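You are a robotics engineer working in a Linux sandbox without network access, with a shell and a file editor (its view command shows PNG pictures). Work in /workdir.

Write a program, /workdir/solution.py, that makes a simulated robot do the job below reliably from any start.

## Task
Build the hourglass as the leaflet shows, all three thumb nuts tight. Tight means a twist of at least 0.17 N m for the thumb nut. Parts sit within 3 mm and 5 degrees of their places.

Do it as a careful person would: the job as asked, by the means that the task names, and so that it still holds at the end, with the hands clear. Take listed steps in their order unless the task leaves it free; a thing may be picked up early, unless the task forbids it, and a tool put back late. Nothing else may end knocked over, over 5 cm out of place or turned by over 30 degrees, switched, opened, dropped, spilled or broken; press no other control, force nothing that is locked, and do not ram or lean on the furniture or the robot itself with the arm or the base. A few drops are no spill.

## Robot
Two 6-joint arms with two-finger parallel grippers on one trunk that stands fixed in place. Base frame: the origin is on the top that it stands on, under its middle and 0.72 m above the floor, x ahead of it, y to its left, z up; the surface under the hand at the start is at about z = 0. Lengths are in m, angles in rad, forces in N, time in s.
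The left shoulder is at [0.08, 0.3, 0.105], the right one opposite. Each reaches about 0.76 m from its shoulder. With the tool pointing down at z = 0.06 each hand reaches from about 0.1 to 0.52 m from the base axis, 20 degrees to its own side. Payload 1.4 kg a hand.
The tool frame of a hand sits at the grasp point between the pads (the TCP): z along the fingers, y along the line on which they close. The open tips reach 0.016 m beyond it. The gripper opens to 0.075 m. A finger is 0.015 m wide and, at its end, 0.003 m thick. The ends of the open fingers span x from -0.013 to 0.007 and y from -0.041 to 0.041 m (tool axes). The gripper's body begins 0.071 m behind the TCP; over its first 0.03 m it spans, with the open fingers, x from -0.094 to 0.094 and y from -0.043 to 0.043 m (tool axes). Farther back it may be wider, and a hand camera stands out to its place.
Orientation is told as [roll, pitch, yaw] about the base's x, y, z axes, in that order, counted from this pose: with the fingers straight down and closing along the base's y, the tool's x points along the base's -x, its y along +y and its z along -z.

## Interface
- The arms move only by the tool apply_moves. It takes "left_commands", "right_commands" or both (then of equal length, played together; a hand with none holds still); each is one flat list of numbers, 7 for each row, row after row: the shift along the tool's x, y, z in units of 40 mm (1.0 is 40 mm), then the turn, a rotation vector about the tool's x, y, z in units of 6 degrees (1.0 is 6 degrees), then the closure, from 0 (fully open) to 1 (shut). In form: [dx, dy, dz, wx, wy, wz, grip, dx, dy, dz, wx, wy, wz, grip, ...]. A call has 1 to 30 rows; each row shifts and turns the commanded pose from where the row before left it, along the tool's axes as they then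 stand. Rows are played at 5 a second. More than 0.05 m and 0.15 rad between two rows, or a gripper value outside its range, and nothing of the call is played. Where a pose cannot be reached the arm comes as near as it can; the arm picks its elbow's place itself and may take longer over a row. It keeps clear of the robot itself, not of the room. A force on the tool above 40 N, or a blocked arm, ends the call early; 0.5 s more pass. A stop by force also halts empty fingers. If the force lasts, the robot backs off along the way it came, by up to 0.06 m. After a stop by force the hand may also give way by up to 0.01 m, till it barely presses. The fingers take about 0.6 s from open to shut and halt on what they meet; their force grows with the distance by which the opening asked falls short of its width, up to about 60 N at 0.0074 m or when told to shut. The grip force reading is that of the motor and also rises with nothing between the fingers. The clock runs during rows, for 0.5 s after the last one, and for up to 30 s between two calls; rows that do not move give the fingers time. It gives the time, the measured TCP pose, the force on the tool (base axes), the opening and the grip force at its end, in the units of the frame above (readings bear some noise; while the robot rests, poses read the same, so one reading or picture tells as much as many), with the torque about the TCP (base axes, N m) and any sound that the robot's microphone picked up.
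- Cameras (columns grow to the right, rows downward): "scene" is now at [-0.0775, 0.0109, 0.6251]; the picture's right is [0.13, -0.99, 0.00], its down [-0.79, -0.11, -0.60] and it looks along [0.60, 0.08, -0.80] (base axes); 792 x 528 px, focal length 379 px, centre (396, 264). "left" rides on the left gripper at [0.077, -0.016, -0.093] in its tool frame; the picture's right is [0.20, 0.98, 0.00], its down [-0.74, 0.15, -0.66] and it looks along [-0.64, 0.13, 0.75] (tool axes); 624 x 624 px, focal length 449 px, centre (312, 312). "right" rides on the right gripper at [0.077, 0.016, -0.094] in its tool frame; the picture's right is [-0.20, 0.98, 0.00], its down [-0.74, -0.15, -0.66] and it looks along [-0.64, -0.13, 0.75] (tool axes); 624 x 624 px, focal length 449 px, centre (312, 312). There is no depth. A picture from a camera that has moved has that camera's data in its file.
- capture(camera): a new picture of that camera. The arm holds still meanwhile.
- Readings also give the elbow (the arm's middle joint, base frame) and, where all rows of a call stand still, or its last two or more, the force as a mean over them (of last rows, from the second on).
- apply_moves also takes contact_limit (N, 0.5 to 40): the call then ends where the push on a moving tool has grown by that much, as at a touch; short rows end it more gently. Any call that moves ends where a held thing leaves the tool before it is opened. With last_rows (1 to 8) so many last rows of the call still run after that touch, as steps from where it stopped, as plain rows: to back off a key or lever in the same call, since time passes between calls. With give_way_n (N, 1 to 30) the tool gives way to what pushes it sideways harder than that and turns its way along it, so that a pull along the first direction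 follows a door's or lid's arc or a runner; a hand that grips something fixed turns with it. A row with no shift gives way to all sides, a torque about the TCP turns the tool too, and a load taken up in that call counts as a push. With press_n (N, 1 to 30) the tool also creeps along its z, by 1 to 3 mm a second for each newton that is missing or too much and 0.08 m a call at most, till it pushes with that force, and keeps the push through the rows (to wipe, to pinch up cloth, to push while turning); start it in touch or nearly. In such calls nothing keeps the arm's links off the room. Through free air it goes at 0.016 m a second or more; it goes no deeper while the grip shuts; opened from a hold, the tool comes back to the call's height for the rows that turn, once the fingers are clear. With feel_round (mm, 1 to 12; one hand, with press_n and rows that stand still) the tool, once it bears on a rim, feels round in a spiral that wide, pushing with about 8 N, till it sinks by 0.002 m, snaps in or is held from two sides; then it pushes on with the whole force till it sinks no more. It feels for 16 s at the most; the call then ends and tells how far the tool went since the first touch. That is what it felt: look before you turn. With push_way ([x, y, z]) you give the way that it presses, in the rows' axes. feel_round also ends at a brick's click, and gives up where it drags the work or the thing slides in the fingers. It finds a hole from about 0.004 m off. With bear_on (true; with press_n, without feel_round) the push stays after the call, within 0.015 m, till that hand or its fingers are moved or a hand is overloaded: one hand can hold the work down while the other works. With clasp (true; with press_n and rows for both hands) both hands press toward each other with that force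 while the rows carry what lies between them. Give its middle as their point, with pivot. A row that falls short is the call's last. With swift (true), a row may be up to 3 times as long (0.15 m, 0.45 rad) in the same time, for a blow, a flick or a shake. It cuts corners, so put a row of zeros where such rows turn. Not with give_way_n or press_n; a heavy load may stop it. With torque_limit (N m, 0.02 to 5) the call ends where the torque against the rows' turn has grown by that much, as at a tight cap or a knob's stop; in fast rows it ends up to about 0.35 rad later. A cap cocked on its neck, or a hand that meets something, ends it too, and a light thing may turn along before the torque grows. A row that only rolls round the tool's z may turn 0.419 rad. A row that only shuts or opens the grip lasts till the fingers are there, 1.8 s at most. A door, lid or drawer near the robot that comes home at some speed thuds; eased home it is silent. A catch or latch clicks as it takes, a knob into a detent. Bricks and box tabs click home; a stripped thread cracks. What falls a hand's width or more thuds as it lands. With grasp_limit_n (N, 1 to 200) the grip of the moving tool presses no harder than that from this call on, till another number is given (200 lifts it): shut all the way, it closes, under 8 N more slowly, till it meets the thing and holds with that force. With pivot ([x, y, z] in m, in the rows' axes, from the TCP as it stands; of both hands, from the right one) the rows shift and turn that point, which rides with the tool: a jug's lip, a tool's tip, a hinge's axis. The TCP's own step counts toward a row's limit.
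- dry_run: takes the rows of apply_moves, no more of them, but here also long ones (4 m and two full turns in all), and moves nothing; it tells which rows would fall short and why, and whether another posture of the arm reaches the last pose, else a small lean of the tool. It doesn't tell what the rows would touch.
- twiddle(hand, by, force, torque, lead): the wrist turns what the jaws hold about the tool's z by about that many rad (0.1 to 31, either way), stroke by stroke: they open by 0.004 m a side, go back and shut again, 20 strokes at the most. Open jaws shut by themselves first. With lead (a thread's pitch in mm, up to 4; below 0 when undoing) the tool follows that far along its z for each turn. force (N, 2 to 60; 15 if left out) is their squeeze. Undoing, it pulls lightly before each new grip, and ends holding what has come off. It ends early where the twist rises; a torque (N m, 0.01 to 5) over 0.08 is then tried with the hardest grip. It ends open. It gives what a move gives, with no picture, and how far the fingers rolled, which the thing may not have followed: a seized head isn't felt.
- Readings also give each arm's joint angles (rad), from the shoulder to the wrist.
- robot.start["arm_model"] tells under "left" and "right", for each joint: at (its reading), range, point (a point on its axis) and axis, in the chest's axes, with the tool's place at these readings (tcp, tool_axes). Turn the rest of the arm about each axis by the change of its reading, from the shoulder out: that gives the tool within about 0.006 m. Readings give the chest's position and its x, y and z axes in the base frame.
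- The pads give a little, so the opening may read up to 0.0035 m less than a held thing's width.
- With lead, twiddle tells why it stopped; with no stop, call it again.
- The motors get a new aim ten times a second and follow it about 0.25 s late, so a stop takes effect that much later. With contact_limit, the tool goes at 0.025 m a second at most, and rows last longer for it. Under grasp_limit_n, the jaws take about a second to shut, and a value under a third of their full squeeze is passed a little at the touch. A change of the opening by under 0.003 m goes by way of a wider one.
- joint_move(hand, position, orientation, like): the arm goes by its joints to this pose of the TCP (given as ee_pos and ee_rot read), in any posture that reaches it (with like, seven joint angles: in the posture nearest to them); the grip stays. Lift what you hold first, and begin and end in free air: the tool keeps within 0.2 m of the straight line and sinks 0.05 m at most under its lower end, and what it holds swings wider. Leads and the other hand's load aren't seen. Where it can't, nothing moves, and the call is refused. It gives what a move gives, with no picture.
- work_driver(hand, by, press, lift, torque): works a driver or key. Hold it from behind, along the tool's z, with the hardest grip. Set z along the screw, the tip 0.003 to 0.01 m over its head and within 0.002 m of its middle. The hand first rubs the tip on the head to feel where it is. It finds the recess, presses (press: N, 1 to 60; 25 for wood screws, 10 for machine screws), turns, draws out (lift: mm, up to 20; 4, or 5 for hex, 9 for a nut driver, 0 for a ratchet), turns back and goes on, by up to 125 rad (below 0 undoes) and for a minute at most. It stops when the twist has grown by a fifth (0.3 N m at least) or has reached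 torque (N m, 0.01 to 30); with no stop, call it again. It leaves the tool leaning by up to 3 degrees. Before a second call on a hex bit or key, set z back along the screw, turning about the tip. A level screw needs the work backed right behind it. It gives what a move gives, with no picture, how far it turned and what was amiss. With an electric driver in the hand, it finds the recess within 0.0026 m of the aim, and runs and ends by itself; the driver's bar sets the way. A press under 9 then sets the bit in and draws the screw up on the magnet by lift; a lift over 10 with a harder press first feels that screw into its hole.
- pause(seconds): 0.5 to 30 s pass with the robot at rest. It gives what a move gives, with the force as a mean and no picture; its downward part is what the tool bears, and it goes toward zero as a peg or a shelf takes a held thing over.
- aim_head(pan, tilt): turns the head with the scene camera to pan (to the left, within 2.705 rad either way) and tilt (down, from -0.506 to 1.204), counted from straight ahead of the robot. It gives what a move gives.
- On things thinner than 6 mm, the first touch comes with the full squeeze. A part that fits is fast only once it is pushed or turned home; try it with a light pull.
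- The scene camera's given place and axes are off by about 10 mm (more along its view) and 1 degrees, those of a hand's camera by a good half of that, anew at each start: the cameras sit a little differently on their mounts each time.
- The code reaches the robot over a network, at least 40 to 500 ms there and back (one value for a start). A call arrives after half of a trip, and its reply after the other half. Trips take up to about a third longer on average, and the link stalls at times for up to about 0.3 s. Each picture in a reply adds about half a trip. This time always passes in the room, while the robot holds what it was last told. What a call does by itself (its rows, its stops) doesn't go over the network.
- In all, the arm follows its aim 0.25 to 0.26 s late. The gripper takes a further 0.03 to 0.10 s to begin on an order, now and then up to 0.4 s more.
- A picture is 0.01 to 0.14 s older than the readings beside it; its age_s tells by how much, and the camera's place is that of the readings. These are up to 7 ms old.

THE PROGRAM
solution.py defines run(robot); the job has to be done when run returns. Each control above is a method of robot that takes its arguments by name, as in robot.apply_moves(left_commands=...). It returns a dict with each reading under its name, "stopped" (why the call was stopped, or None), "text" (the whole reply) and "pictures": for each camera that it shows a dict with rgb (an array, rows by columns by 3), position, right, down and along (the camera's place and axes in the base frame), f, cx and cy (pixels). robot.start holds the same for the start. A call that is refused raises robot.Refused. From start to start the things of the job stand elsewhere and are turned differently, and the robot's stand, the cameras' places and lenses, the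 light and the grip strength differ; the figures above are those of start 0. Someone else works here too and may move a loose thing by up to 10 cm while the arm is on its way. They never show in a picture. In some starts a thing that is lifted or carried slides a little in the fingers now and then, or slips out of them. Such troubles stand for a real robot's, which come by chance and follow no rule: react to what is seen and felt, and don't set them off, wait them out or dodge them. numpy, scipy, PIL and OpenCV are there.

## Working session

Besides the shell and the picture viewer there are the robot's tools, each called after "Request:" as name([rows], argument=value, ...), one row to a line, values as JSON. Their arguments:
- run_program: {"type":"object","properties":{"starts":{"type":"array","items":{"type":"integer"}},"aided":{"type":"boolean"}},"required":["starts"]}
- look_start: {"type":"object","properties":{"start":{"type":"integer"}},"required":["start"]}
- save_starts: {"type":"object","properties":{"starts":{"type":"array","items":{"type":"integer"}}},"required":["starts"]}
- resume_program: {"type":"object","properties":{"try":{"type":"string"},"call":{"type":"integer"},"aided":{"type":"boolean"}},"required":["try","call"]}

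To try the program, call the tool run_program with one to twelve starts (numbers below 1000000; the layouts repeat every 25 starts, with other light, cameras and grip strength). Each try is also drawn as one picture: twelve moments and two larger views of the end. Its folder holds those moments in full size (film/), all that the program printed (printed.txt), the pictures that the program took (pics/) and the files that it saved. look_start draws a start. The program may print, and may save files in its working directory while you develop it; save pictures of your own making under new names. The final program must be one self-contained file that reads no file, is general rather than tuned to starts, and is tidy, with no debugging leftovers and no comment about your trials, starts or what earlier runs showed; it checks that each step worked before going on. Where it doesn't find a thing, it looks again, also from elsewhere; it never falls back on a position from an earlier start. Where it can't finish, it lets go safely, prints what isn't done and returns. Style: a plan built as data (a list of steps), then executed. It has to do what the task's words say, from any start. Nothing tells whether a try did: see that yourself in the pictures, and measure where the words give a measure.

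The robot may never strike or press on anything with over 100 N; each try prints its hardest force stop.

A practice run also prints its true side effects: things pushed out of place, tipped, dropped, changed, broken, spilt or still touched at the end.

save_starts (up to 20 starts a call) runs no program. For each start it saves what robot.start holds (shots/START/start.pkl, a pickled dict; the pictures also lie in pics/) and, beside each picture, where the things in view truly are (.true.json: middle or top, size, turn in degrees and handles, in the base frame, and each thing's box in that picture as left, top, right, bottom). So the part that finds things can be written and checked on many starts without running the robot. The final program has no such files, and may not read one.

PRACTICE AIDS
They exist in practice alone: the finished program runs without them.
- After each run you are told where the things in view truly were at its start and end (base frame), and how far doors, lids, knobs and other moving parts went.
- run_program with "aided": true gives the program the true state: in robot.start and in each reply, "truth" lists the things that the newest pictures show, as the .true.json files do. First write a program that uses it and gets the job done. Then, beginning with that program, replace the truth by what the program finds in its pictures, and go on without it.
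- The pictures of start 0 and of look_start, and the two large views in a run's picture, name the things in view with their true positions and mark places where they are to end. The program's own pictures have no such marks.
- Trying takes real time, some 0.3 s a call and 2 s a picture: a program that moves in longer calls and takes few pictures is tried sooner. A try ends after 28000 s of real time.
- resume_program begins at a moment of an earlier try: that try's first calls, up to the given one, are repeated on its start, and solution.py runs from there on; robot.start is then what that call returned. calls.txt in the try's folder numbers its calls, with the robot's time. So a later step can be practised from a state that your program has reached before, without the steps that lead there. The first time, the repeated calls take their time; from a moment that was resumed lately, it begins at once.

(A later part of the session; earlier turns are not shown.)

Request:
run_program(starts=[77,78,79,80,81,85,86,87,90,92,94,95], aided=true)

```text
start 77: the program ran to its end; ended at 5544 s after 2873 calls; force stops 0; side effects: none; picture: runs/022_start77/film.png
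truly, at the start (base frame, m): marble foot middle [0.47, 0.15, 0.092], turned -45.0 degrees; glass bulb middle [0.745, 0.26, 0.076], turned -124.0 degrees; cork ring middle [0.302, 0.406, 0.006], turned 11.0 degrees; cork ring middle [0.403, 0.381, 0.006], turned 156.0 degrees; marble top middle [0.133, 0.115, 0.006], turned -67.0 degrees; brass collar middle [0.365, 0.319, 0.013], turned -114.0 degrees; walnut column middle [0.627, 0.364, 0.067], turned -152.0 degrees; brass collar middle [0.378, -0.16, 0.013], turned 85.0 degrees; walnut column middle [0.575, 0.336, 0.067], turned -152.0 degrees; brass collar middle [0.291, 0.264, 0.013], turned 164.0 degrees; walnut column middle [0.522, 0.307, 0.067], turned -152.0 degrees; thumb nut middle [0.398, 0.042, 0.009], turned -43.0 degrees; thumb nut middle [0.298, 0.174, 0.009], turned -174.0 degrees; thumb nut middle [0.283, 0.095, 0.009], turned -123.0 degrees; parts board middle [0.594, 0.301, 0.012], turned -152.0 degrees; leaflet middle [0.601, -0.037, 0.133], turned -134.0 degrees
truly, at the end (base frame, m): marble foot middle [0.47, 0.151, 0.092], turned -47.0 degrees; glass bulb middle [0.471, 0.149, 0.09], turned 171.0 degrees; cork ring middle [0.471, 0.15, 0.019], turned -12.0 degrees; cork ring middle [0.471, 0.15, 0.161], turned 166.0 degrees; marble top middle [0.47, 0.151, 0.167], turned 72.0 degrees; brass collar middle [0.508, 0.185, 0.03], turned -113.0 degrees; walnut column middle [0.482, 0.101, 0.102], turned -153.0 degrees; brass collar middle [0.482, 0.102, 0.03], turned 114.0 degrees; walnut column middle [0.421, 0.166, 0.102], turned 157.0 degrees; brass collar middle [0.422, 0.165, 0.03], turned -164.0 degrees; walnut column middle [0.508, 0.185, 0.102], turned 146.0 degrees; thumb nut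 middle [0.507, 0.186, 0.182], turned -49.0 degrees; thumb nut middle [0.482, 0.101, 0.182], turned -131.0 degrees; thumb nut middle [0.421, 0.166, 0.182], turned -84.0 degrees; leaflet middle [-0.135, -0.515, 0.133], turned -135.0 degrees
The hourglass is built.
step 17 calls 2873 t 5544 cpu 453 retries 8

start 78: the program ran to its end; ended at 2164 s after 1386 calls; force stops 0; side effects: none; picture: runs/022_start78/film.png
truly, at the start (base frame, m): marble foot middle [0.396, 0.142, 0.092], turned -129.0 degrees; glass bulb middle [0.475, 0.387, 0.076], turned 29.0 degrees; cork ring middle [0.391, 0.322, 0.006], turned -102.0 degrees; marble top middle [0.18, -0.062, 0.006], turned -145.0 degrees; brass collar middle [0.279, 0.006, 0.013], turned -124.0 degrees; walnut column middle [0.59, 0.307, 0.067], turned -137.0 degrees; brass collar middle [0.161, 0.104, 0.013], turned -153.0 degrees; walnut column middle [0.546, 0.266, 0.067], turned -137.0 degrees; brass collar middle [0.357, -0.038, 0.013], turned -46.0 degrees; walnut column middle [0.502, 0.225, 0.067], turned -137.0 degrees; thumb nut middle [0.288, 0.215, 0.009], turned 49.0 degrees; thumb nut middle [0.239, 0.039, 0.009], turned 64.0 degrees; thumb nut middle [0.086, 0.031, 0.009], turned -148.0 degrees; parts board middle [0.573, 0.237, 0.012], turned -137.0 degrees; leaflet middle [0.573, -0.068, 0.133], turned -135.0 degrees; faux plant middle [0.704, 0.456, 0.105], turned -135.0 degrees
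truly, at the end (base frame, m): marble foot middle [0.397, 0.142, 0.092], turned -129.0 degrees; glass bulb middle [0.397, 0.142, 0.09], turned 27.0 degrees; cork ring middle [0.397, 0.143, 0.161], turned -156.0 degrees; cork ring middle [0.397, 0.142, 0.019], turned 0.0 degrees; marble top middle [0.18, -0.062, 0.006], turned -145.0 degrees; brass collar middle [0.436, 0.109, 0.031], turned -96.0 degrees; walnut column middle [0.59, 0.307, 0.067], turned -137.0 degrees; brass collar middle [0.348, 0.124, 0.031], turned -23.0 degrees; walnut column middle [0.546, 0.266, 0.067], turned -137.0 degrees; brass collar middle [0.405, 0.192, 0.031], turned -47.0 degrees; walnut column middle [0.352, 0.434, 0.008], turned -115.0 degrees; thumb nut middle [0.288, 0.215, 0.009], turned 49.0 degrees; thumb nut middle [0.239, 0.039, 0.009], turned 64.0 degrees; thumb nut middle [0.086, 0.031, 0.009], turned -148.0 degrees
Stopped: the walnut column doesn't go on. Not done: put a column on rod 1; put a column on rod 2; put a column on rod 3; put the marble top on; screw a thumb nu
step 8 calls 1386 t 2164 cpu 257 retries 7

start 79: the program ran to its end; ended at 4168 s after 2156 calls; force stops 0; side effects: none; picture: runs/022_start79/film.png
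truly, at the start (base frame, m): marble foot middle [0.375, 0.424, 0.092], turned -167.0 degrees; glass bulb middle [0.511, 0.091, 0.055], turned 20.0 degrees; cork ring middle [0.204, 0.052, 0.006], turned -137.0 degrees; cork ring middle [0.269, 0.331, 0.006], turned 61.0 degrees; marble top middle [0.113, -0.165, 0.006], turned 140.0 degrees; brass collar middle [0.28, 0.099, 0.013], turned 73.0 degrees; walnut column middle [0.441, 0.265, 0.067], turned -137.0 degrees; brass collar middle [0.218, 0.123, 0.013], turned 70.0 degrees; walnut column middle [0.398, 0.224, 0.067], turned -137.0 degrees; brass collar middle [0.092, 0.09, 0.013], turned -105.0 degrees; walnut column middle [0.354, 0.183, 0.067], turned -137.0 degrees; thumb nut middle [0.133, 0.142, 0.009], turned 1.0 degrees; thumb nut middle [0.251, 0.257, 0.009], turned -81.0 degrees; thumb nut middle [0.359, 0.056, 0.009], turned -43.0 degrees; parts board middle [0.425, 0.195, 0.012], turned -137.0 degrees; leaflet middle [0.528, -0.062, 0.133], turned -136.0 degrees
truly, at the end (base frame, m): marble foot middle [0.375, 0.424, 0.092], turned -167.0 degrees; glass bulb middle [0.374, 0.424, 0.09], turned 148.0 degrees; cork ring middle [0.375, 0.424, 0.019], turned 92.0 degrees; cork ring middle [0.375, 0.424, 0.161], turned -12.0 degrees; brass collar middle [0.413, 0.459, 0.031], turned -156.0 degrees; walnut column middle [0.442, 0.264, 0.067], turned -136.0 degrees; brass collar middle [0.386, 0.375, 0.031], turned 77.0 degrees; walnut column middle [0.247, -0.064, 0.059], turned 142.0 degrees; brass collar middle [0.327, 0.439, 0.031], turned 19.0 degrees; walnut column middle [0.168, 0.071, 0.008], turned -144.0 degrees; thumb nut middle [0.133, 0.142, 0.009], turned 1.0 degrees; thumb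 nut middle [0.251, 0.257, 0.009], turned -81.0 degrees; thumb nut middle [0.359, 0.056, 0.009], turned -43.0 degrees; leaflet middle [0.528, -0.062, 0.133], turned -136.0 degrees
Stopped: the walnut column doesn't go on. Not done: put a column on rod 1; put a column on rod 2; put a column on rod 3; put the marble top on; screw a thumb nu
step 8 calls 2156 t 4168 cpu 624 retries 8

start 80: the program ran to its end; ended at 2816 s after 1628 calls; force stops 0; side effects: none; picture: runs/022_start80/film.png
truly, at the start (base frame, m): marble foot middle [0.421, 0.176, 0.092], turned -9.0 degrees; glass bulb middle [0.568, 0.122, 0.076], turned -41.0 degrees; cork ring middle [0.294, 0.383, 0.006], turned -26.0 degrees; cork ring middle [0.348, 0.311, 0.006], turned 122.0 degrees; marble top middle [0.33, -0.067, 0.006], turned -135.0 degrees; brass collar middle [0.282, 0.242, 0.013], turned -142.0 degrees; walnut column middle [0.646, 0.41, 0.067], turned -153.0 degrees; brass collar middle [0.206, 0.027, 0.013], turned -142.0 degrees; walnut column middle [0.592, 0.383, 0.067], turned -153.0 degrees; brass collar middle [0.193, 0.244, 0.013], turned 169.0 degrees; walnut column middle [0.539, 0.355, 0.067], turned -153.0 degrees; thumb nut middle [0.297, 0.072, 0.009], turned 94.0 degrees; thumb nut middle [0.19, -0.114, 0.009], turned -87.0 degrees; thumb nut middle [0.197, 0.097, 0.009], turned -94.0 degrees; parts board middle [0.61, 0.347, 0.012], turned -153.0 degrees; leaflet middle [0.602, -0.059, 0.133], turned -135.0 degrees
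truly, at the end (base frame, m): marble foot middle [0.419, 0.175, 0.092], turned -12.0 degrees; glass bulb middle [0.42, 0.176, 0.09], turned -31.0 degrees; cork ring middle [0.419, 0.175, 0.161], turned 178.0 degrees; marble top middle [0.419, 0.175, 0.167], turned -131.0 degrees; brass collar middle [0.371, 0.159, 0.03], turned -57.0 degrees; walnut column middle [0.457, 0.141, 0.102], turned 178.0 degrees; brass collar middle [0.43, 0.225, 0.03], turned -94.0 degrees; walnut column middle [0.37, 0.159, 0.102], turned -129.0 degrees; brass collar middle [0.457, 0.141, 0.03], turned -144.0 degrees; walnut column middle [0.43, 0.225, 0.102], turned 79.0 degrees; thumb nut middle [0.43, 0.225, 0.182], turned 142.0 degrees; thumb nut middle [0.457, 0.141, 0.182], turned -71.0 degrees; thumb nut middle [0.371, 0.159, 0.182], turned -34.0 degrees
The hourglass is built.
step 17 calls 1628 t 2816 cpu 238 retries 0

start 81: the program ran to its end; ended at 2463 s after 1522 calls; force stops 0; side effects: none; picture: runs/022_start81/film.png
truly, at the start (base frame, m): marble foot middle [0.351, 0.192, 0.092], turned -42.0 degrees; glass bulb middle [0.602, 0.408, 0.076], turned -60.0 degrees; cork ring middle [0.45, 0.368, 0.006], turned -99.0 degrees; marble top middle [0.196, -0.111, 0.006], turned 126.0 degrees; brass collar middle [0.212, 0.251, 0.013], turned 125.0 degrees; walnut column middle [0.537, 0.339, 0.067], turned -135.0 degrees; brass collar middle [0.422, 0.046, 0.013], turned -116.0 degrees; walnut column middle [0.495, 0.297, 0.067], turned -135.0 degrees; brass collar middle [0.12, 0.151, 0.013], turned 88.0 degrees; walnut column middle [0.452, 0.255, 0.067], turned -135.0 degrees; thumb nut middle [0.283, 0.337, 0.009], turned -97.0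 degrees; thumb nut middle [0.278, 0.007, 0.009], turned -48.0 degrees; thumb nut middle [0.132, 0.251, 0.009], turned -85.0 degrees; parts board middle [0.523, 0.269, 0.012], turned -135.0 degrees; leaflet middle [0.551, -0.041, 0.133], turned -134.0 degrees; faux plant middle [0.669, 0.492, 0.105], turned -135.0 degrees
truly, at the end (base frame, m): marble foot middle [0.353, 0.198, 0.092], turned -48.0 degrees; glass bulb middle [0.351, 0.198, 0.09], turned -141.0 degrees; cork ring middle [0.351, 0.198, 0.019], turned -138.0 degrees; cork ring middle [0.352, 0.197, 0.161], turned -138.0 degrees; marble top middle [0.353, 0.198, 0.167], turned -169.0 degrees; brass collar middle [0.305, 0.214, 0.031], turned -146.0 degrees; walnut column middle [0.364, 0.148, 0.102], turned 165.0 degrees; brass collar middle [0.39, 0.233, 0.031], turned -136.0 degrees; walnut column middle [0.304, 0.215, 0.102], turned -119.0 degrees; brass collar middle [0.363, 0.149, 0.031], turned 20.0 degrees; thumb nut middle [0.304, 0.214, 0.182], turned -70.0 degrees; thumb nut middle [0.391, 0.232, 0.182], turned 1.0 degrees; thumb nut middle [0.132, 0.251, 0.009], turned -85.0 degrees; leaflet middle [-0.241, -0.551, 0.133], turned -135.0 degrees
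Stopped: no thumb nut can be taken as it lies. Not done: screw a thumb nut onto rod 3; tighten the thumb nut on rod 1; tighten the thumb nut on rod 2; tighten t
step 14 calls 1522 t 2463 cpu 309 retries 7

start 85: the program ran to its end; ended at 2631 s after 1977 calls; force stops 0; side effects: none; picture: runs/022_start85/film.png
truly, at the start (base frame, m): marble foot middle [0.386, 0.1, 0.092], turned 152.0 degrees; glass bulb middle [0.61, 0.173, 0.076], turned -81.0 degrees; cork ring middle [0.234, 0.238, 0.006], turned -50.0 degrees; cork ring middle [0.476, 0.45, 0.006], turned 105.0 degrees; marble top middle [0.315, -0.219, 0.006], turned 131.0 degrees; brass collar middle [0.423, 0.292, 0.013], turned -21.0 degrees; walnut column middle [0.543, 0.298, 0.067], turned -133.0 degrees; brass collar middle [0.188, 0.203, 0.013], turned 175.0 degrees; walnut column middle [0.502, 0.254, 0.067], turned -133.0 degrees; brass collar middle [0.206, -0.023, 0.013], turned -64.0 degrees; walnut column middle [0.462, 0.21, 0.067], turned -133.0 degrees; thumb nut middle [0.091, -0.027, 0.009], turned -112.0 degrees; thumb nut middle [0.36, -0.047, 0.009], turned -132.0 degrees; thumb nut middle [0.19, 0.07, 0.009], turned -113.0 degrees; parts board middle [0.532, 0.227, 0.012], turned -133.0 degrees; leaflet middle [0.629, -0.03, 0.133], turned -135.0 degrees
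truly, at the end (base frame, m): marble foot middle [0.382, 0.094, 0.092], turned 158.0 degrees; glass bulb middle [0.383, 0.093, 0.09], turned -115.0 degrees; cork ring middle [0.382, 0.093, 0.019], turned 122.0 degrees; cork ring middle [0.384, 0.093, 0.161], turned 43.0 degrees; marble top middle [0.315, -0.219, 0.006], turned 131.0 degrees; brass collar middle [0.433, 0.101, 0.031], turned -57.0 degrees; walnut column middle [0.416, 0.162, 0.008], turned 77.0 degrees; brass collar middle [0.351, 0.134, 0.031], turned 93.0 degrees; walnut column middle [0.351, 0.134, 0.102], turned 128.0 degrees; brass collar middle [0.363, 0.046, 0.031], turned 135.0 degrees; walnut column middle [0.432, 0.101, 0.102], turned 156.0 degrees; thumb nut middle [0.091, -0.027, 0.009], turned -112.0 degrees; thumb nut middle [0.36, -0.047, 0.009], turned -132.0 degrees; thumb nut middle [0.19, 0.07, 0.009], turned -113.0 degrees
Stopped: the fingers did not close on the walnut column. Not done: put a column on rod 3; put the marble top on; screw a thumb nut onto rod 1; screw a thumb nut
step 10 calls 1977 t 2631 cpu 351 retries 13

start 86: the program ran to its end; ended at 2926 s after 1771 calls; force stops 0; side effects: none; picture: runs/022_start86/film.png
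truly, at the start (base frame, m): marble foot middle [0.449, 0.129, 0.092], turned 140.0 degrees; glass bulb middle [0.554, 0.388, 0.027], turned -69.0 degrees; cork ring middle [0.426, 0.325, 0.006], turned -139.0 degrees; cork ring middle [0.242, 0.13, 0.006], turned 61.0 degrees; marble top middle [0.344, -0.008, 0.006], turned -138.0 degrees; brass collar middle [0.505, 0.028, 0.013], turned -170.0 degrees; walnut column middle [0.589, 0.349, 0.067], turned -107.0 degrees; brass collar middle [0.235, 0.22, 0.013], turned 56.0 degrees; walnut column middle [0.572, 0.291, 0.067], turned -107.0 degrees; brass collar middle [0.139, 0.078, 0.013], turned -108.0 degrees; walnut column middle [0.554, 0.234, 0.067], turned -107.0 degrees; thumb nut middle [0.19, 0.058, 0.009], turned -49.0 degrees; thumb nut middle [0.367, 0.214, 0.009], turned 118.0 degrees; thumb nut middle [0.149, 0.006, 0.009], turned 79.0 degrees; parts board middle [0.61, 0.28, 0.012], turned -107.0 degrees; leaflet middle [0.64, -0.027, 0.133], turned -135.0 degrees
truly, at the end (base frame, m): marble foot middle [0.45, 0.129, 0.092], turned 140.0 degrees; glass bulb middle [0.449, 0.128, 0.09], turned -175.0 degrees; cork ring middle [0.449, 0.129, 0.161], turned -139.0 degrees; cork ring middle [0.449, 0.129, 0.019], turned 163.0 degrees; marble top middle [0.344, -0.008, 0.006], turned -138.0 degrees; brass collar middle [0.499, 0.12, 0.031], turned -146.0 degrees; walnut column middle [0.535, 0.172, 0.008], turned -134.0 degrees; brass collar middle [0.433, 0.176, 0.031], turned 86.0 degrees; walnut column middle [0.427, 0.355, 0.059], turned -103.0 degrees; brass collar middle [0.417, 0.09, 0.031], turned 165.0 degrees; walnut column middle [0.555, 0.234, 0.067], turned -107.0 degrees; thumb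 nut middle [0.19, 0.058, 0.009], turned -49.0 degrees; thumb nut middle [0.367, 0.214, 0.009], turned 118.0 degrees; thumb nut middle [0.149, 0.006, 0.009], turned 79.0 degrees; leaflet middle [-0.135, -0.515, 0.133], turned -135.0 degrees
Stopped: the walnut column doesn't go on. Not done: put a column on rod 1; put a column on rod 2; put a column on rod 3; put the marble top on; screw a thumb nu
step 8 calls 1771 t 2926 cpu 416 retries 7

start 87: the program ran to its end; ended at 4206 s after 2211 calls; force stops 0; side effects: none; picture: runs/022_start87/film.png
truly, at the start (base frame, m): marble foot middle [0.503, 0.159, 0.092], turned 132.0 degrees; glass bulb middle [0.63, 0.162, 0.027], turned 137.0 degrees; cork ring middle [0.394, 0.298, 0.006], turned -72.0 degrees; cork ring middle [0.446, 0.458, 0.006], turned 137.0 degrees; marble top middle [0.332, -0.057, 0.006], turned -52.0 degrees; brass collar middle [0.356, 0.348, 0.013], turned 16.0 degrees; walnut column middle [0.668, 0.388, 0.067], turned -141.0 degrees; brass collar middle [0.287, 0.172, 0.013], turned 120.0 degrees; walnut column middle [0.621, 0.351, 0.067], turned -141.0 degrees; brass collar middle [0.369, 0.224, 0.013], turned -124.0 degrees; walnut column middle [0.574, 0.314, 0.067], turned -141.0 degrees; thumb nut middle [0.33, 0.097, 0.009], turned -45.0 degrees; thumb nut middle [0.189, 0.205, 0.009], turned -9.0 degrees; thumb nut middle [0.249, 0.085, 0.009], turned 112.0 degrees; parts board middle [0.646, 0.32, 0.012], turned -141.0 degrees; leaflet middle [0.622, -0.037, 0.133], turned -135.0 degrees
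truly, at the end (base frame, m): marble foot middle [0.503, 0.158, 0.092], turned 130.0 degrees; glass bulb middle [0.502, 0.159, 0.09], turned 29.0 degrees; cork ring middle [0.502, 0.159, 0.019], turned -32.0 degrees; cork ring middle [0.503, 0.158, 0.161], turned 83.0 degrees; marble top middle [0.502, 0.158, 0.167], turned 10.0 degrees; brass collar middle [0.494, 0.208, 0.03], turned 7.0 degrees; brass collar middle [0.464, 0.126, 0.03], turned -139.0 degrees; walnut column middle [0.464, 0.125, 0.102], turned -136.0 degrees; walnut column middle [0.494, 0.209, 0.102], turned 152.0 degrees; thumb nut middle [0.494, 0.208, 0.182], turned -28.0 degrees; thumb nut middle [0.551, 0.14, 0.182], turned 73.0 degrees; thumb nut middle [0.464, 0.125, 0.182], turned 157.0 degrees; leaflet middle [0.622, -0.037, 0.133], turned -135.0 degrees; parts board middle [0.647, 0.32, 0.012], turned -142.0 degrees
Stopped: the left arm can't go the way that was planned. Not done: tighten the thumb nut on rod 3.
step 17 calls 2211 t 4202 cpu 352 retries 6

start 90: the program ran to its end; ended at 1858 s after 1257 calls; force stops 0; side effects: none; picture: runs/022_start90/film.png
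truly, at the start (base frame, m): marble foot middle [0.466, 0.151, 0.092], turned -56.0 degrees; glass bulb middle [0.567, 0.348, 0.084], turned -31.0 degrees; cork ring middle [0.212, 0.176, 0.006], turned -16.0 degrees; cork ring middle [0.38, 0.245, 0.006], turned -110.0 degrees; marble top middle [0.349, 0.006, 0.006], turned -140.0 degrees; brass collar middle [0.309, 0.125, 0.013], turned 160.0 degrees; walnut column middle [0.55, 0.479, 0.067], turned -116.0 degrees; brass collar middle [0.215, 0.075, 0.013], turned -24.0 degrees; walnut column middle [0.524, 0.425, 0.067], turned -116.0 degrees; brass collar middle [0.353, -0.15, 0.013], turned 116.0 degrees; walnut column middle [0.497, 0.371, 0.067], turned -116.0 degrees; thumb nut middle [0.271, -0.127, 0.009], turned -172.0 degrees; thumb nut middle [0.248, 0.125, 0.009], turned 38.0 degrees; thumb nut middle [0.32, 0.183, 0.009], turned 52.0 degrees; leaflet middle [0.589, -0.041, 0.133], turned -136.0 degrees; parts board middle [0.559, 0.408, 0.012], turned -116.0 degrees
truly, at the end (base frame, m): marble foot middle [0.471, 0.157, 0.092], turned -62.0 degrees; glass bulb middle [0.472, 0.156, 0.09], turned -69.0 degrees; cork ring middle [0.471, 0.156, 0.019], turned -69.0 degrees; cork ring middle [0.473, 0.157, 0.162], turned -90.0 degrees; marble top middle [0.471, 0.156, 0.171], turned -62.0 degrees; brass collar middle [0.428, 0.184, 0.031], turned 89.0 degrees; walnut column middle [0.516, 0.181, 0.102], turned 144.0 degrees; brass collar middle [0.516, 0.181, 0.031], turned 28.0 degrees; walnut column middle [0.427, 0.184, 0.102], turned 116.0 degrees; brass collar middle [0.469, 0.107, 0.031], turned 133.0 degrees; walnut column middle [0.469, 0.106, 0.102], turned 8.0 degrees; thumb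 nut middle [0.271, -0.127, 0.009], turned -172.0 degrees; thumb nut middle [0.248, 0.125, 0.009], turned 38.0 degrees; thumb nut middle [0.32, 0.183, 0.009], turned 52.0 degrees; leaflet middle [0.589, -0.041, 0.133], turned -136.0 degrees
Stopped: no marble top can be taken as it lies. Not done: put the marble top on; screw a thumb nut onto rod 1; screw a thumb nut onto rod 2; screw a thumb nut o
step 11 calls 1257 t 1858 cpu 296 retries 14

start 92: the program ran to its end; ended at 2636 s after 1769 calls; force stops 0; side effects: none; picture: runs/022_start92/film.png
truly, at the start (base frame, m): marble foot middle [0.392, 0.218, 0.092], turned 135.0 degrees; glass bulb middle [0.695, 0.166, 0.027], turned -119.0 degrees; cork ring middle [0.546, 0.461, 0.006], turned -144.0 degrees; cork ring middle [0.39, 0.389, 0.006], turned 89.0 degrees; marble top middle [0.372, 0.0, 0.006], turned -39.0 degrees; brass collar middle [0.248, 0.198, 0.013], turned 146.0 degrees; walnut column middle [0.582, 0.373, 0.067], turned -126.0 degrees; brass collar middle [0.114, -0.032, 0.013], turned -132.0 degrees; walnut column middle [0.546, 0.324, 0.067], turned -126.0 degrees; brass collar middle [0.207, -0.035, 0.013], turned -170.0 degrees; walnut column middle [0.511, 0.276, 0.067], turned -126.0 degrees; thumb nut middle [0.486, 0.081, 0.009], turned 20.0 degrees; thumb nut middle [0.288, -0.065, 0.009], turned 138.0 degrees; thumb nut middle [0.322, 0.13, 0.009], turned -55.0 degrees; leaflet middle [0.601, -0.053, 0.133], turned -132.0 degrees; top frame middle [-0.107, -0.246, 0.023], turned -135.0 degrees
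truly, at the end (base frame, m): marble foot middle [0.393, 0.218, 0.092], turned 134.0 degrees; glass bulb middle [0.394, 0.218, 0.09], turned -172.0 degrees; cork ring middle [0.394, 0.218, 0.161], turned -161.0 degrees; cork ring middle [0.393, 0.218, 0.019], turned -154.0 degrees; marble top middle [0.372, 0.0, 0.006], turned -39.0 degrees; brass collar middle [0.441, 0.204, 0.031], turned 100.0 degrees; walnut column middle [0.583, 0.374, 0.067], turned -126.0 degrees; brass collar middle [0.38, 0.267, 0.031], turned -72.0 degrees; walnut column middle [0.548, 0.326, 0.067], turned -127.0 degrees; brass collar middle [0.356, 0.182, 0.031], turned -44.0 degrees; walnut column middle [0.401, 0.457, 0.059], turned -42.0 degrees; thumb nut middle [0.486, 0.081, 0.009], turned 20.0 degrees; thumb nut middle [0.288, -0.065, 0.009], turned 138.0 degrees; thumb nut middle [0.322, 0.13, 0.009], turned -55.0 degrees
Stopped: the walnut column doesn't go on. Not done: put a column on rod 1; put a column on rod 2; put a column on rod 3; put the marble top on; screw a thumb nu
step 8 calls 1769 t 2636 cpu 381 retries 9

start 94: the program ran to its end; ended at 3421 s after 2224 calls; force stops 0; side effects: none; picture: runs/022_start94/film.png
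truly, at the start (base frame, m): marble foot middle [0.414, 0.147, 0.092], turned 92.0 degrees; glass bulb middle [0.507, 0.471, 0.076], turned 125.0 degrees; cork ring middle [0.242, 0.376, 0.006], turned -57.0 degrees; cork ring middle [0.366, 0.319, 0.006], turned 51.0 degrees; marble top middle [0.214, -0.103, 0.006], turned -135.0 degrees; brass collar middle [0.222, 0.215, 0.013], turned -104.0 degrees; walnut column middle [0.624, 0.405, 0.067], turned -153.0 degrees; brass collar middle [0.28, 0.306, 0.013], turned 122.0 degrees; walnut column middle [0.571, 0.377, 0.067], turned -153.0 degrees; brass collar middle [0.259, 0.084, 0.013], turned -44.0 degrees; walnut column middle [0.518, 0.35, 0.067], turned -153.0 degrees; thumb nut middle [0.259, 0.169, 0.009], turned 26.0 degrees; thumb nut middle [0.187, 0.072, 0.009], turned -157.0 degrees; thumb nut middle [0.175, 0.142, 0.009], turned 52.0 degrees; leaflet middle [0.554, -0.034, 0.133], turned -134.0 degrees
truly, at the end (base frame, m): marble foot middle [0.403, 0.142, 0.092], turned 81.0 degrees; glass bulb middle [0.403, 0.142, 0.09], turned 101.0 degrees; cork ring middle [0.402, 0.142, 0.161], turned 74.0 degrees; marble top middle [0.403, 0.142, 0.167], turned -39.0 degrees; brass collar middle [0.422, 0.094, 0.03], turned -83.0 degrees; walnut column middle [0.421, 0.094, 0.102], turned -131.0 degrees; brass collar middle [0.353, 0.15, 0.03], turned 175.0 degrees; walnut column middle [0.353, 0.15, 0.102], turned 173.0 degrees; thumb nut middle [0.435, 0.181, 0.182], turned -68.0 degrees; thumb nut middle [0.353, 0.15, 0.182], turned -104.0 degrees; thumb nut middle [0.422, 0.094, 0.182], turned -21.0 degrees
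The hourglass is built.
step 17 calls 2224 t 3421 cpu 366 retries 4

start 95: the program ran to its end; ended at 1493 s after 904 calls; force stops 1, the hardest at 40 N; side effects: none; picture: runs/022_start95/film.png
truly, at the start (base frame, m): marble foot middle [0.356, 0.209, 0.092], turned -131.0 degrees; glass bulb middle [0.696, 0.285, 0.076], turned -144.0 degrees; cork ring middle [0.537, 0.17, 0.006], turned -132.0 degrees; cork ring middle [0.311, 0.327, 0.006], turned -109.0 degrees; marble top middle [0.286, -0.039, 0.006], turned -135.0 degrees; brass collar middle [0.21, 0.037, 0.013], turned 55.0 degrees; walnut column middle [0.594, 0.381, 0.067], turned -129.0 degrees; brass collar middle [0.441, 0.088, 0.013], turned -136.0 degrees; walnut column middle [0.556, 0.334, 0.067], turned -129.0 degrees; brass collar middle [0.194, 0.233, 0.013], turned -47.0 degrees; walnut column middle [0.519, 0.287, 0.067], turned -129.0 degrees; thumb nut middle [0.18, -0.122, 0.009], turned -153.0 degrees; thumb nut middle [0.341, 0.064, 0.009], turned 91.0 degrees; thumb nut middle [0.281, 0.139, 0.009], turned -145.0 degrees; parts board middle [0.587, 0.309, 0.012], turned -129.0 degrees; leaflet middle [0.561, -0.024, 0.133], turned -135.0 degrees
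truly, at the end (base frame, m): marble foot middle [0.39, 0.173, 0.092], turned -109.0 degrees; glass bulb middle [0.394, 0.091, 0.037], turned -179.0 degrees; cork ring middle [0.459, 0.032, 0.019], turned 2.0 degrees; cork ring middle [0.39, 0.174, 0.019], turned 71.0 degrees; marble top middle [0.286, -0.039, 0.006], turned -135.0 degrees; brass collar middle [0.38, 0.222, 0.031], turned 39.0 degrees; walnut column middle [0.352, 0.14, 0.102], turned -129.0 degrees; brass collar middle [0.352, 0.14, 0.031], turned -83.0 degrees; walnut column middle [0.38, 0.223, 0.102], turned 150.0 degrees; brass collar middle [0.438, 0.157, 0.031], turned -72.0 degrees; walnut column middle [0.433, 0.096, 0.032], turned 109.0 degrees; thumb nut middle [0.18, -0.122, 0.009], turned -153.0 degrees; thumb nut middle [0.341, 0.064, 0.009], turned 91.0 degrees; thumb nut middle [0.281, 0.139, 0.009], turned -145.0 degrees; leaflet middle [0.561, -0.024, 0.133], turned -135.0 degrees
Stopped: the walnut column was not where it had been seen. Not done: put a column on rod 3; put the marble top on; screw a thumb nut onto rod 1; screw a thumb n
step 10 calls 904 t 1493 cpu 313 retries 10
```

```bash
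cd /workdir; cat dev/t.sh; for s in 77 78 79 80 81 85 86 87 90 92 94 95; do echo "== $s"; grep -n "trying again\|Stopped" runs/022_start$s/trace.txt | cut -c1-110 | awk -F: '{ $1=""; print }' | uniq -c | head -12; done
```

```text
#!/bin/bash
# t.sh run from to [grep]
awk -v a=$2 -v b=$3 '$1>=a && $1<=b' /workdir/runs/$1/trace.txt | grep -E "${4:-.}" | sed -E 's/ cpu [0-9.]+//; s/-> None//; s/arr\(6, 6\)//; s/  +/ /g; s/^ ?([0-9]+) [0-9.]+ /\1 /' | cut -c1-${W:-150}
== 77
      1   672 1227.5 PRINT   the walnut column doesn't go on; trying again
      1   815 1476.2 PRINT   the walnut column doesn't go on; trying again
      1   961 1731.8 PRINT   the walnut column doesn't go on; trying again
      1  1153 2066.7 PRINT   the walnut column doesn't go on; trying again
      1  1289 2299.6 PRINT   the walnut column doesn't go on; trying again
      1  1463 2608.7 PRINT   the walnut column doesn't go on; trying again
      1  1772 3163.9 PRINT   the left arm was stopped  stopped in row 8 (left hand)  the held thing left the tool;
      1  2841 5473.8 PRINT   a thumb nut is nowhere to be seen; trying again
== 78
      1   246  446.5 PRINT   the left arm was stopped  stopped in row 8 (left hand)  the held thing left the tool; 
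      1   557  931.9 PRINT   the walnut column doesn't go on; trying again
      1   686 1117.2 PRINT   the walnut column doesn't go on; trying again
      1   807 1297.4 PRINT   the walnut column doesn't go on; trying again
      1   929 1477.1 PRINT   the walnut column doesn't go on; trying again
      1  1068 1681.6 PRINT   the walnut column doesn't go on; trying again
      1  1207 1888.9 PRINT   the walnut column doesn't go on; trying again
      1  1361 2113.5 PRINT Stopped  the walnut column doesn't go on. Not done  put a column on rod 1; put a column
== 79
      1   435  861.2 PRINT   the glass bulb doesn't go on; trying again
      1   562 1328.2 PRINT   a glass bulb is nowhere to be seen; trying again
      1   965 2143.6 PRINT   the hand can't go straight on from here; trying again
      1   997 2206.4 PRINT   the walnut column was not where it had been seen; trying again
      1  1144 2458.8 PRINT   the hand can't go straight on from here; trying again
      1  1511 3101.4 PRINT   the walnut column doesn't go on; trying again
      1  1711 3427.9 PRINT   the walnut column doesn't go on; trying again
      1  1912 3758.1 PRINT   the walnut column doesn't go on; trying again
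      1  2130 4116.8 PRINT Stopped  the walnut column doesn't go on. Not done  put a column on rod 1; put a column
== 80
== 81
      1   400  593.7 PRINT   the glass bulb doesn't go on; trying again
      1  1460 2313.6 PRINT   no thumb nut can be taken as it lies; trying again
      1  1470 2337.8 PRINT   no thumb nut can be taken as it lies; trying again
      1  1478 2362.1 PRINT   no thumb nut can be taken as it lies; trying again
      1  1488 2385.7 PRINT   no thumb nut can be taken as it lies; trying again
      1  1498 2408.3 PRINT   no thumb nut can be taken as it lies; trying again
      1  1508 2428.9 PRINT   no thumb nut can be taken as it lies; trying again
      1  1518 2451.0 PRINT Stopped  no thumb nut can be taken as it lies. Not done  screw a thumb nut onto rod 3; 
== 85
      1   329  489.4 PRINT   the left arm was stopped  stopped in row 8 (left hand)  the held thing left the tool; 
      1   653  911.1 PRINT   the walnut column doesn't go on; trying again
      1   827 1124.1 PRINT   the walnut column doesn't go on; trying again
      1  1150 1534.5 PRINT   the walnut column doesn't go on; trying again
      1  1298 1726.3 PRINT   the walnut column doesn't go on; trying again
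      1  1479 1960.0 PRINT   the walnut column doesn't go on; trying again
      1  1639 2170.3 PRINT   the walnut column doesn't go on; trying again
      1  1806 2393.9 PRINT   the left arm was stopped  stopped in row 14 (left hand)  the held thing left the tool
      1  1836 2441.6 PRINT   the left arm was stopped  stopped in row 2 (left hand)  the held thing left the tool;
      1  1868 2482.2 PRINT   the fingers did not close on the walnut column; trying again
      1  1887 2506.5 PRINT   the fingers did not close on the walnut column; trying again
      1  1917 2546.8 PRINT   the fingers did not close on the walnut column; trying again
== 86
      1   375  726.8 PRINT   the brass collar was not where it had been seen; trying again
      1   638 1146.6 PRINT   the walnut column has not stayed in its place; trying again
      1   831 1458.3 PRINT   the walnut column doesn't go on; trying again
      1  1051 1799.2 PRINT   the walnut column doesn't go on; trying again
      1  1217 2057.0 PRINT   the walnut column doesn't go on; trying again
      1  1399 2343.6 PRINT   the walnut column doesn't go on; trying again
      1  1545 2570.0 PRINT   the walnut column doesn't go on; trying again
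      1  1745 2874.9 PRINT Stopped  the walnut column doesn't go on. Not done  put a column on rod 1; put a column
== 87
      1  2157 4090.1 PRINT   the left arm was stopped  out of reach; trying again
      1  2166 4110.5 PRINT   the left arm can't go the way that was planned; trying again
      1  2177 4135.0 PRINT   the left arm can't go the way that was planned; trying again
      1  2189 4163.6 PRINT   the left arm can't go the way that was planned; trying again
      1  2204 4201.5 PRINT   the left arm can't go the way that was planned; trying again
      1  2207 4201.5 PRINT   the left arm can't go the way that was planned; trying again
      1  2210 4201.5 PRINT Stopped  the left arm can't go the way that was planned. Not done  tighten the thumb nu
== 90
      1   158  261.5 PRINT   the cork ring was not where it had been seen; trying again
      1   408  628.1 PRINT   the walnut column has not stayed in its place; trying again
      1   730 1076.7 PRINT   the left arm was stopped  out of reach; trying again
      1   816 1206.9 PRINT   the walnut column was not where it had been seen; trying again
      1   823 1220.4 PRINT   the walnut column was not where it had been seen; trying again
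      1   830 1232.5 PRINT   the walnut column was not where it had been seen; trying again
      1   846 1264.4 PRINT   the walnut column was not where it had been seen; trying again
      1  1018 1494.6 PRINT   the walnut column doesn't go on; trying again
      1  1196 1753.6 PRINT   the marble top doesn't sit right; trying again
      1  1207 1772.0 PRINT   no marble top can be taken as it lies; trying again
      1  1217 1787.3 PRINT   no marble top can be taken as it lies; trying again
      1  1226 1803.3 PRINT   no marble top can be taken as it lies; trying again
== 92
      1   105  260.7 PRINT   the glass bulb lies otherwise than it seemed; trying again
      1   420  732.1 PRINT   the brass collar doesn't go on; trying again
      1   529  873.4 PRINT   the brass collar doesn't go on; trying again
      1   876 1372.6 PRINT   the walnut column doesn't go on; trying again
      1  1028 1587.2 PRINT   the walnut column doesn't go on; trying again
      1  1156 1764.3 PRINT   the walnut column doesn't go on; trying again
      1  1317 1995.9 PRINT   the walnut column doesn't go on; trying again
      1  1471 2215.1 PRINT   the walnut column doesn't go on; trying again
      1  1608 2406.5 PRINT   the walnut column doesn't go on; trying again
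      1  1745 2594.1 PRINT Stopped  the walnut column doesn't go on. Not done  put a column on rod 1; put a column
== 94
      1   577  830.5 PRINT   the walnut column doesn't go on; trying again
      1   746 1048.2 PRINT   the walnut column doesn't go on; trying again
      1   887 1235.9 PRINT   the walnut column doesn't go on; trying again
      1  1799 2699.5 PRINT   the left arm was stopped  stopped in row 11 (left hand)  the held thing left the tool
== 95
      1   423  642.9 PRINT   the walnut column has not stayed in its place; trying again
      1   500  753.3 PRINT   the left arm was stopped  stopped in row 1 (left hand)  the force on the tool passed i
      1   507  765.2 PRINT   the foot is not where it had been seen; trying again
      1   541  826.7 PRINT   the walnut column has been lost from sight; trying again
      1   709 1099.6 PRINT   the walnut column doesn't sit right; trying again
      1   727 1139.1 PRINT   the walnut column lies otherwise than it seemed; trying again
      1   739 1168.4 PRINT   the walnut column lies otherwise than it seemed; trying again
      1   749 1188.9 PRINT   the walnut column lies otherwise than it seemed; trying again
      1   815 1311.1 PRINT   the walnut column has not stayed in its place; trying again
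      1   881 1438.1 PRINT   the walnut column has not stayed in its place; trying again
      1   902 1482.9 PRINT Stopped  the walnut column was not where it had been seen. Not done  put a column on rod
```

```bash
cd /workdir; cat dev/harness.py; cat dev/dipstat.py; python3 dev/dipstat.py 022
```

```text
"""development harness: tracing, checkpoints, truth comparison"""
import os; os.environ.setdefault('OMP_NUM_THREADS','1'); os.environ.setdefault('OPENBLAS_NUM_THREADS','1')
import sys, types, pickle, time, traceback, functools, io, linecache, builtins
sys.path.insert(0,'/workdir/dev')
import numpy as np, cv2
import build, draw
np.set_printoptions(precision=3,suppress=True,linewidth=220)
def load(src=None,path='hg_src.py'):
    src=src or build.source()
    if path: open(path,'w').write(src)
    hg=types.ModuleType('hg'); sys.modules['hg']=hg
    linecache.cache['hg.py']=(len(src),None,src.splitlines(True),'hg.py')
    exec(compile(src,'hg.py','exec'),hg.__dict__); hg.LOG=lambda *a:None; return hg
def shared(hg):
    return {k:v for k,v in vars(hg).items() if isinstance(v,hg.Shape)}
def dump(hg,obj,path,robot):
    ids={id(v):k for k,v in shared(hg).items()}
    class P(pickle.Pickler):
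        def persistent_id(s,o):
            if o is robot: return 'robot'
            if isinstance(o,hg.Picture): return 'none'
            return ids.get(id(o))
    P(open(path,'wb')).dump(obj)
def undump(hg,path,robot=None):
    class U(pickle.Unpickler):
        def persistent_load(s,k): return robot if k=='robot' else None if k=='none' else getattr(hg,k)
    return U(open(path,'rb')).load()
def short(a):
    if isinstance(a,np.ndarray):
        if a.shape==(4,4): return 'P'+str((a[:3,3]*1000).round(1))
        return str(a) if a.size<8 else 'arr%s'%(a.shape,)
    if hasattr(a,'cost'): return '<%.1f %s>'%(a.cost,'' if getattr(a,'grip',None) is None else '%s %s tilt %.0f'%(a.arm.side,(a.part.middle*1000).round(),np.degrees(np.arctan2(a.grip.tool[0,2],-a.grip.tool[2,2]))))
    if hasattr(a,'shape') and hasattr(a.shape,'name'): return a.shape.name.split()[-1]
    if hasattr(a,'name'): return a.name.split()[-1]
    if hasattr(a,'side'): return a.side
    if hasattr(a,'arm'): return a.arm.side
    if isinstance(a,(float,np.floating)): return '%.4g'%a
    if isinstance(a,(list,tuple)): return '['+','.join(short(x) for x in a[:6])+']'
    if isinstance(a,(int,str,bool,np.bool_,type(None))): return str(a)
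    return type(a).__name__
class Spy:
    def __init__(s,robot,out):
        s.r=robot; s.start=robot.start; s.Refused=robot.Refused; s.n=0; s.t=robot.start['time_s']; s.out=out; s.depth=0
        s.truth=robot.start.get('truth'); s.pics=0; s.replies=open('replies.pkl','wb'); s.shot=None
    def log(s,*a): print('%4d %6.1f %s'%(s.n,s.t,' '*s.depth)+' '.join(x if isinstance(x,str) else short(x) for x in a),file=s.out,flush=True)
    def __getattr__(s,name):
        f=getattr(s.r,name)
        def call(**kw):
            try: r=f(**kw)
            except s.Refused as e:
                s.log('REFUSED',name,str(e)[:300]); raise
            s.n+=1
            s.t=r.get('time_s',s.t); s.truth=r.get('truth',s.truth); s.last=r
            pickle.dump((s.n,name,kw,{k:v for k,v in r.items() if k!='pictures'}),s.replies); s.replies.flush()
            if r.get('stopped'): s.log('STOPPED',name,r['stopped'])
            for l in r.get('text','').split('\n'):
                if 'heard' in l or 'short' in l and 'row' in l: s.log('TEXT',l[:200])
            return r
        return call
TRACE={'Builder':None,'Scout':None,'Mover':['travel','settle','withdraw','shut','open_to','restart','glide'],'World':['forget']}
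QUIET={'holder','fetch','ready','landing','cost_of_gap','check_hold','sight','fit','place_of','height_over','nearest','sits','occupant','has_slipped','spare_parts','make_way','likeliest_spot','suppose_seated','note_hold','comb','park','is_on','strokes','holds','wring'}
def instrument(hg,spy,pics=True):
    from lay import true_pose
    hg.LOG=spy.log
    hg.print=lambda *a:(spy.log('PRINT',*a), builtins.print(a[0][:160]) if not a[0].startswith('  ') else None)
    def wrap(owner,name):
        f=getattr(owner,name); meth=isinstance(owner,type)
        @functools.wraps(f)
        def g(*a,**k):
            args=' '.join(short(x) for x in a[meth:]); leaf=meth and owner.__name__ in ('Mover','World') or not meth
            if not leaf: spy.log(name,args)
            spy.depth+=1; c=time.process_time(); n=spy.n; r='EXC'
            try:
                r=f(*a,**k); return r
            finally:
                spy.depth-=1
                if leaf: spy.log(name,args,'->',short(r),'calls %d cpu %.1f'%(spy.n-n,time.process_time()-c),*(['gap %.1f'%(a[0].arm.gap*1000)] if name=='shut' else []))
        setattr(owner,name,g)
    for cn,names in TRACE.items():
        c=getattr(hg,cn)
        for n in names or [n for n,v in vars(c).items() if isinstance(v,types.FunctionType) and n[0]!='_' and n not in QUIET]:
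            if hasattr(c,n): wrap(c,n)
    for n in ('choose_pick','choose_stroke'):
        if hasattr(hg,n): wrap(hg,n)
    def err(w,t):
        T=[x for x in spy.truth or [] if x['name'].replace('faux ','')==t.shape.name]
        if not T: return ''
        m=t.middle; x=min(T,key=lambda x:np.linalg.norm(np.array(x['centre'])-m))
        if t.shape in hg.SCENERY: e=(t.pose[:3,3]-true_pose(hg,x,t.shape)[:3,3])*1000
        else: e=(m-x['centre'])*1000
        return '(%.0f,%.0f,%.0f%s)'%(*e,' t%.0f/%.0f'%(np.degrees(hg.lean(t.pose)),x['tilt']) if x['tilt']>1.5 or hg.lean(t.pose)>.03 else '')
    take_in=hg.World.take_in; discover=hg.World.discover; observe=hg.World.observe; res={}
    def obs(w,t,*a):
        res[t]=r=observe(w,t,*a); return r
    hg.World.observe=obs
    def ti(w,eye,shot,things=None):
        res.clear(); c=time.process_time()
        if pics: dump(hg,(w,eye,{k:v for k,v in shot.items() if k!='rgb'},things),'st/%04d.pkl'%spy.n,spy); cv2.imwrite('st/%04d.png'%spy.n,shot['rgb'][:,:,::-1])
        take_in(w,eye,shot,things)
        spy.log('look',eye,'cpu %.1f'%(time.process_time()-c),*['%s%s%s'%('' if r else '!',short(t)[:4],err(w,t)) for t,r in res.items() if r is not None and t.found],
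                *['held?'+err(w,a.held) for a in w.arms.values() if a.held and res.get(a.held,1) is None])
        if pics: cv2.imwrite('ov/%04d.jpg'%spy.n,draw.overlay(hg,w),[1,88])
    hg.World.take_in=ti
    def di(w,shape,*a,**k):
        was=set(w.found()); c=time.process_time(); discover(w,shape,*a,**k); new=[t for t in w.found() if t not in was]
        if new or time.process_time()-c>1: spy.log('discover',shape,*a,'cpu %.1f'%(time.process_time()-c),*['%s%s'%((t.middle*1000).round(),err(w,t)) for t in new])
    hg.World.discover=di
    attempt=hg.attempt
    def at(builder,step):
        spy.builder=builder; k=next(i for i,s in enumerate(hg.FULL) if s is step)
        def act(b,seat):
            dump(hg,(builder,k,spy.n),'ck/%04d_%d.pkl'%(spy.n,k),spy); spy.log('=== step',k,step.title); spy.step=k
            return getattr(builder,step.skill.__name__)(seat)
        return attempt(builder,hg.Step(step.title,act,step.seat))
    hg.attempt=at; hg.FULL=list(hg.PLAN)
def run(robot,hg=None,pics=True,steps=None,after=None):
    hg=hg or load()
    for d in ('st','ov','ck'): os.makedirs(d,exist_ok=True)
    spy=Spy(robot,open('trace.txt','w')); instrument(hg,spy,pics); spy.step=-1
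    if steps is not None: hg.PLAN=[hg.FULL[i] for i in steps]
    try:
        if robot.start['time_s']>1:
            b,k,spy.n=undump(hg,open('/workdir/dev/resume.txt').read().strip(),spy)
            hg.PLAN=[s for s in hg.PLAN if any(s is f for f in hg.FULL[k:])]
            hg.Builder.__new__=lambda c,*a:b; hg.Builder.__init__=lambda *a:None
        hg.run(spy)
        if after: after(hg,spy)
    except Exception:
        spy.log(traceback.format_exc()); print(traceback.format_exc()[-700:])
    n=sum('PRINT   ' in l for l in open('trace.txt'))
    print('step',spy.step,'calls',spy.n,'t %.0f'%spy.t,'cpu %.0f'%time.process_time(),'retries',n)
"""per step: grip, number of line-ups, settle failures: dipstat.py 017"""
import sys,glob,re
for f in sorted(glob.glob('/workdir/runs/%s_start*/trace.txt'%sys.argv[1])):
    out={}; k=None
    for l in open(f):
        m=re.search(r'=== step (\d+)',l)
        if m: k=int(m[1]); out.setdefault(k,dict(n=0,ok=0,bad=0,tilt='',c0=int(l.split()[0])))
        if k is None: continue
        o=out[k]; o['c1']=int(l.split()[0]) if l[:4].strip().isdigit() else o['c1']
        if ' line_up ' in l: o['n']+=1
        if ' settle ' in l: o['ok' if 'True' in l else 'bad']+=1
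        m=re.search(r'choose_pick.*tilt (-?\d+)',l)
        if m: o['tilt']=m[1]
    print(f.split('/')[-2][-2:],' '.join('%d:%d/%s'%(k,o['n'],o['tilt']) for k,o in out.items() if 3<=k<=14))
77 3:3/75 4:1/34 5:1/42 6:1/42 7:2/40 8:11/45 9:83/45 10:9/45 11:2/33 12:1/33 13:1/33 14:4/33
78 3:1/35 4:1/40 5:2/42 6:4/42 7:1/34 8:91/45
79 3:15/27 4:1/27 5:1/20 6:2/42 7:2/27 8:62/35
80 3:1/45 4:1/27 5:4/42 6:2/42 7:2/27 8:1/45 9:3/45 10:8/45 11:2/27 12:1/27 13:1/27 14:2/33
81 3:15/75 4:1/27 5:1/27 6:4/42 7:1/27 8:1/35 9:1/45 10:3/27 11:1/27 12:1/27 13:4/33 14:0/
85 3:7/45 4:1/27 5:2/27 6:2/34 7:1/90 8:37/45 9:63/45 10:0/90
86 3:2/75 4:1/34 5:2/42 6:1/42 7:1/34 8:91/45
87 3:1/75 4:1/34 5:2/42 6:2/42 7:4/42 8:11/45 9:1/45 10:5/55 11:1/33 12:2/33 13:2/33 14:13/45
90 3:1/45 4:1/34 5:1/42 6:2/42 7:4/42 8:13/45 9:1/27 10:18/105 11:2/27
92 3:1/75 4:1/34 5:30/42 6:10/42 7:2/27 8:91/45
94 3:1/35 4:1/27 5:2/27 6:4/42 7:1/27 8:50/55 9:1/45 10:5/45 11:2/27 12:1/27 13:2/27 14:4/33
95 3:1/60 4:1/27 5:1/42 6:1/34 7:2/20 8:7/55 9:3/35 10:3/105
```

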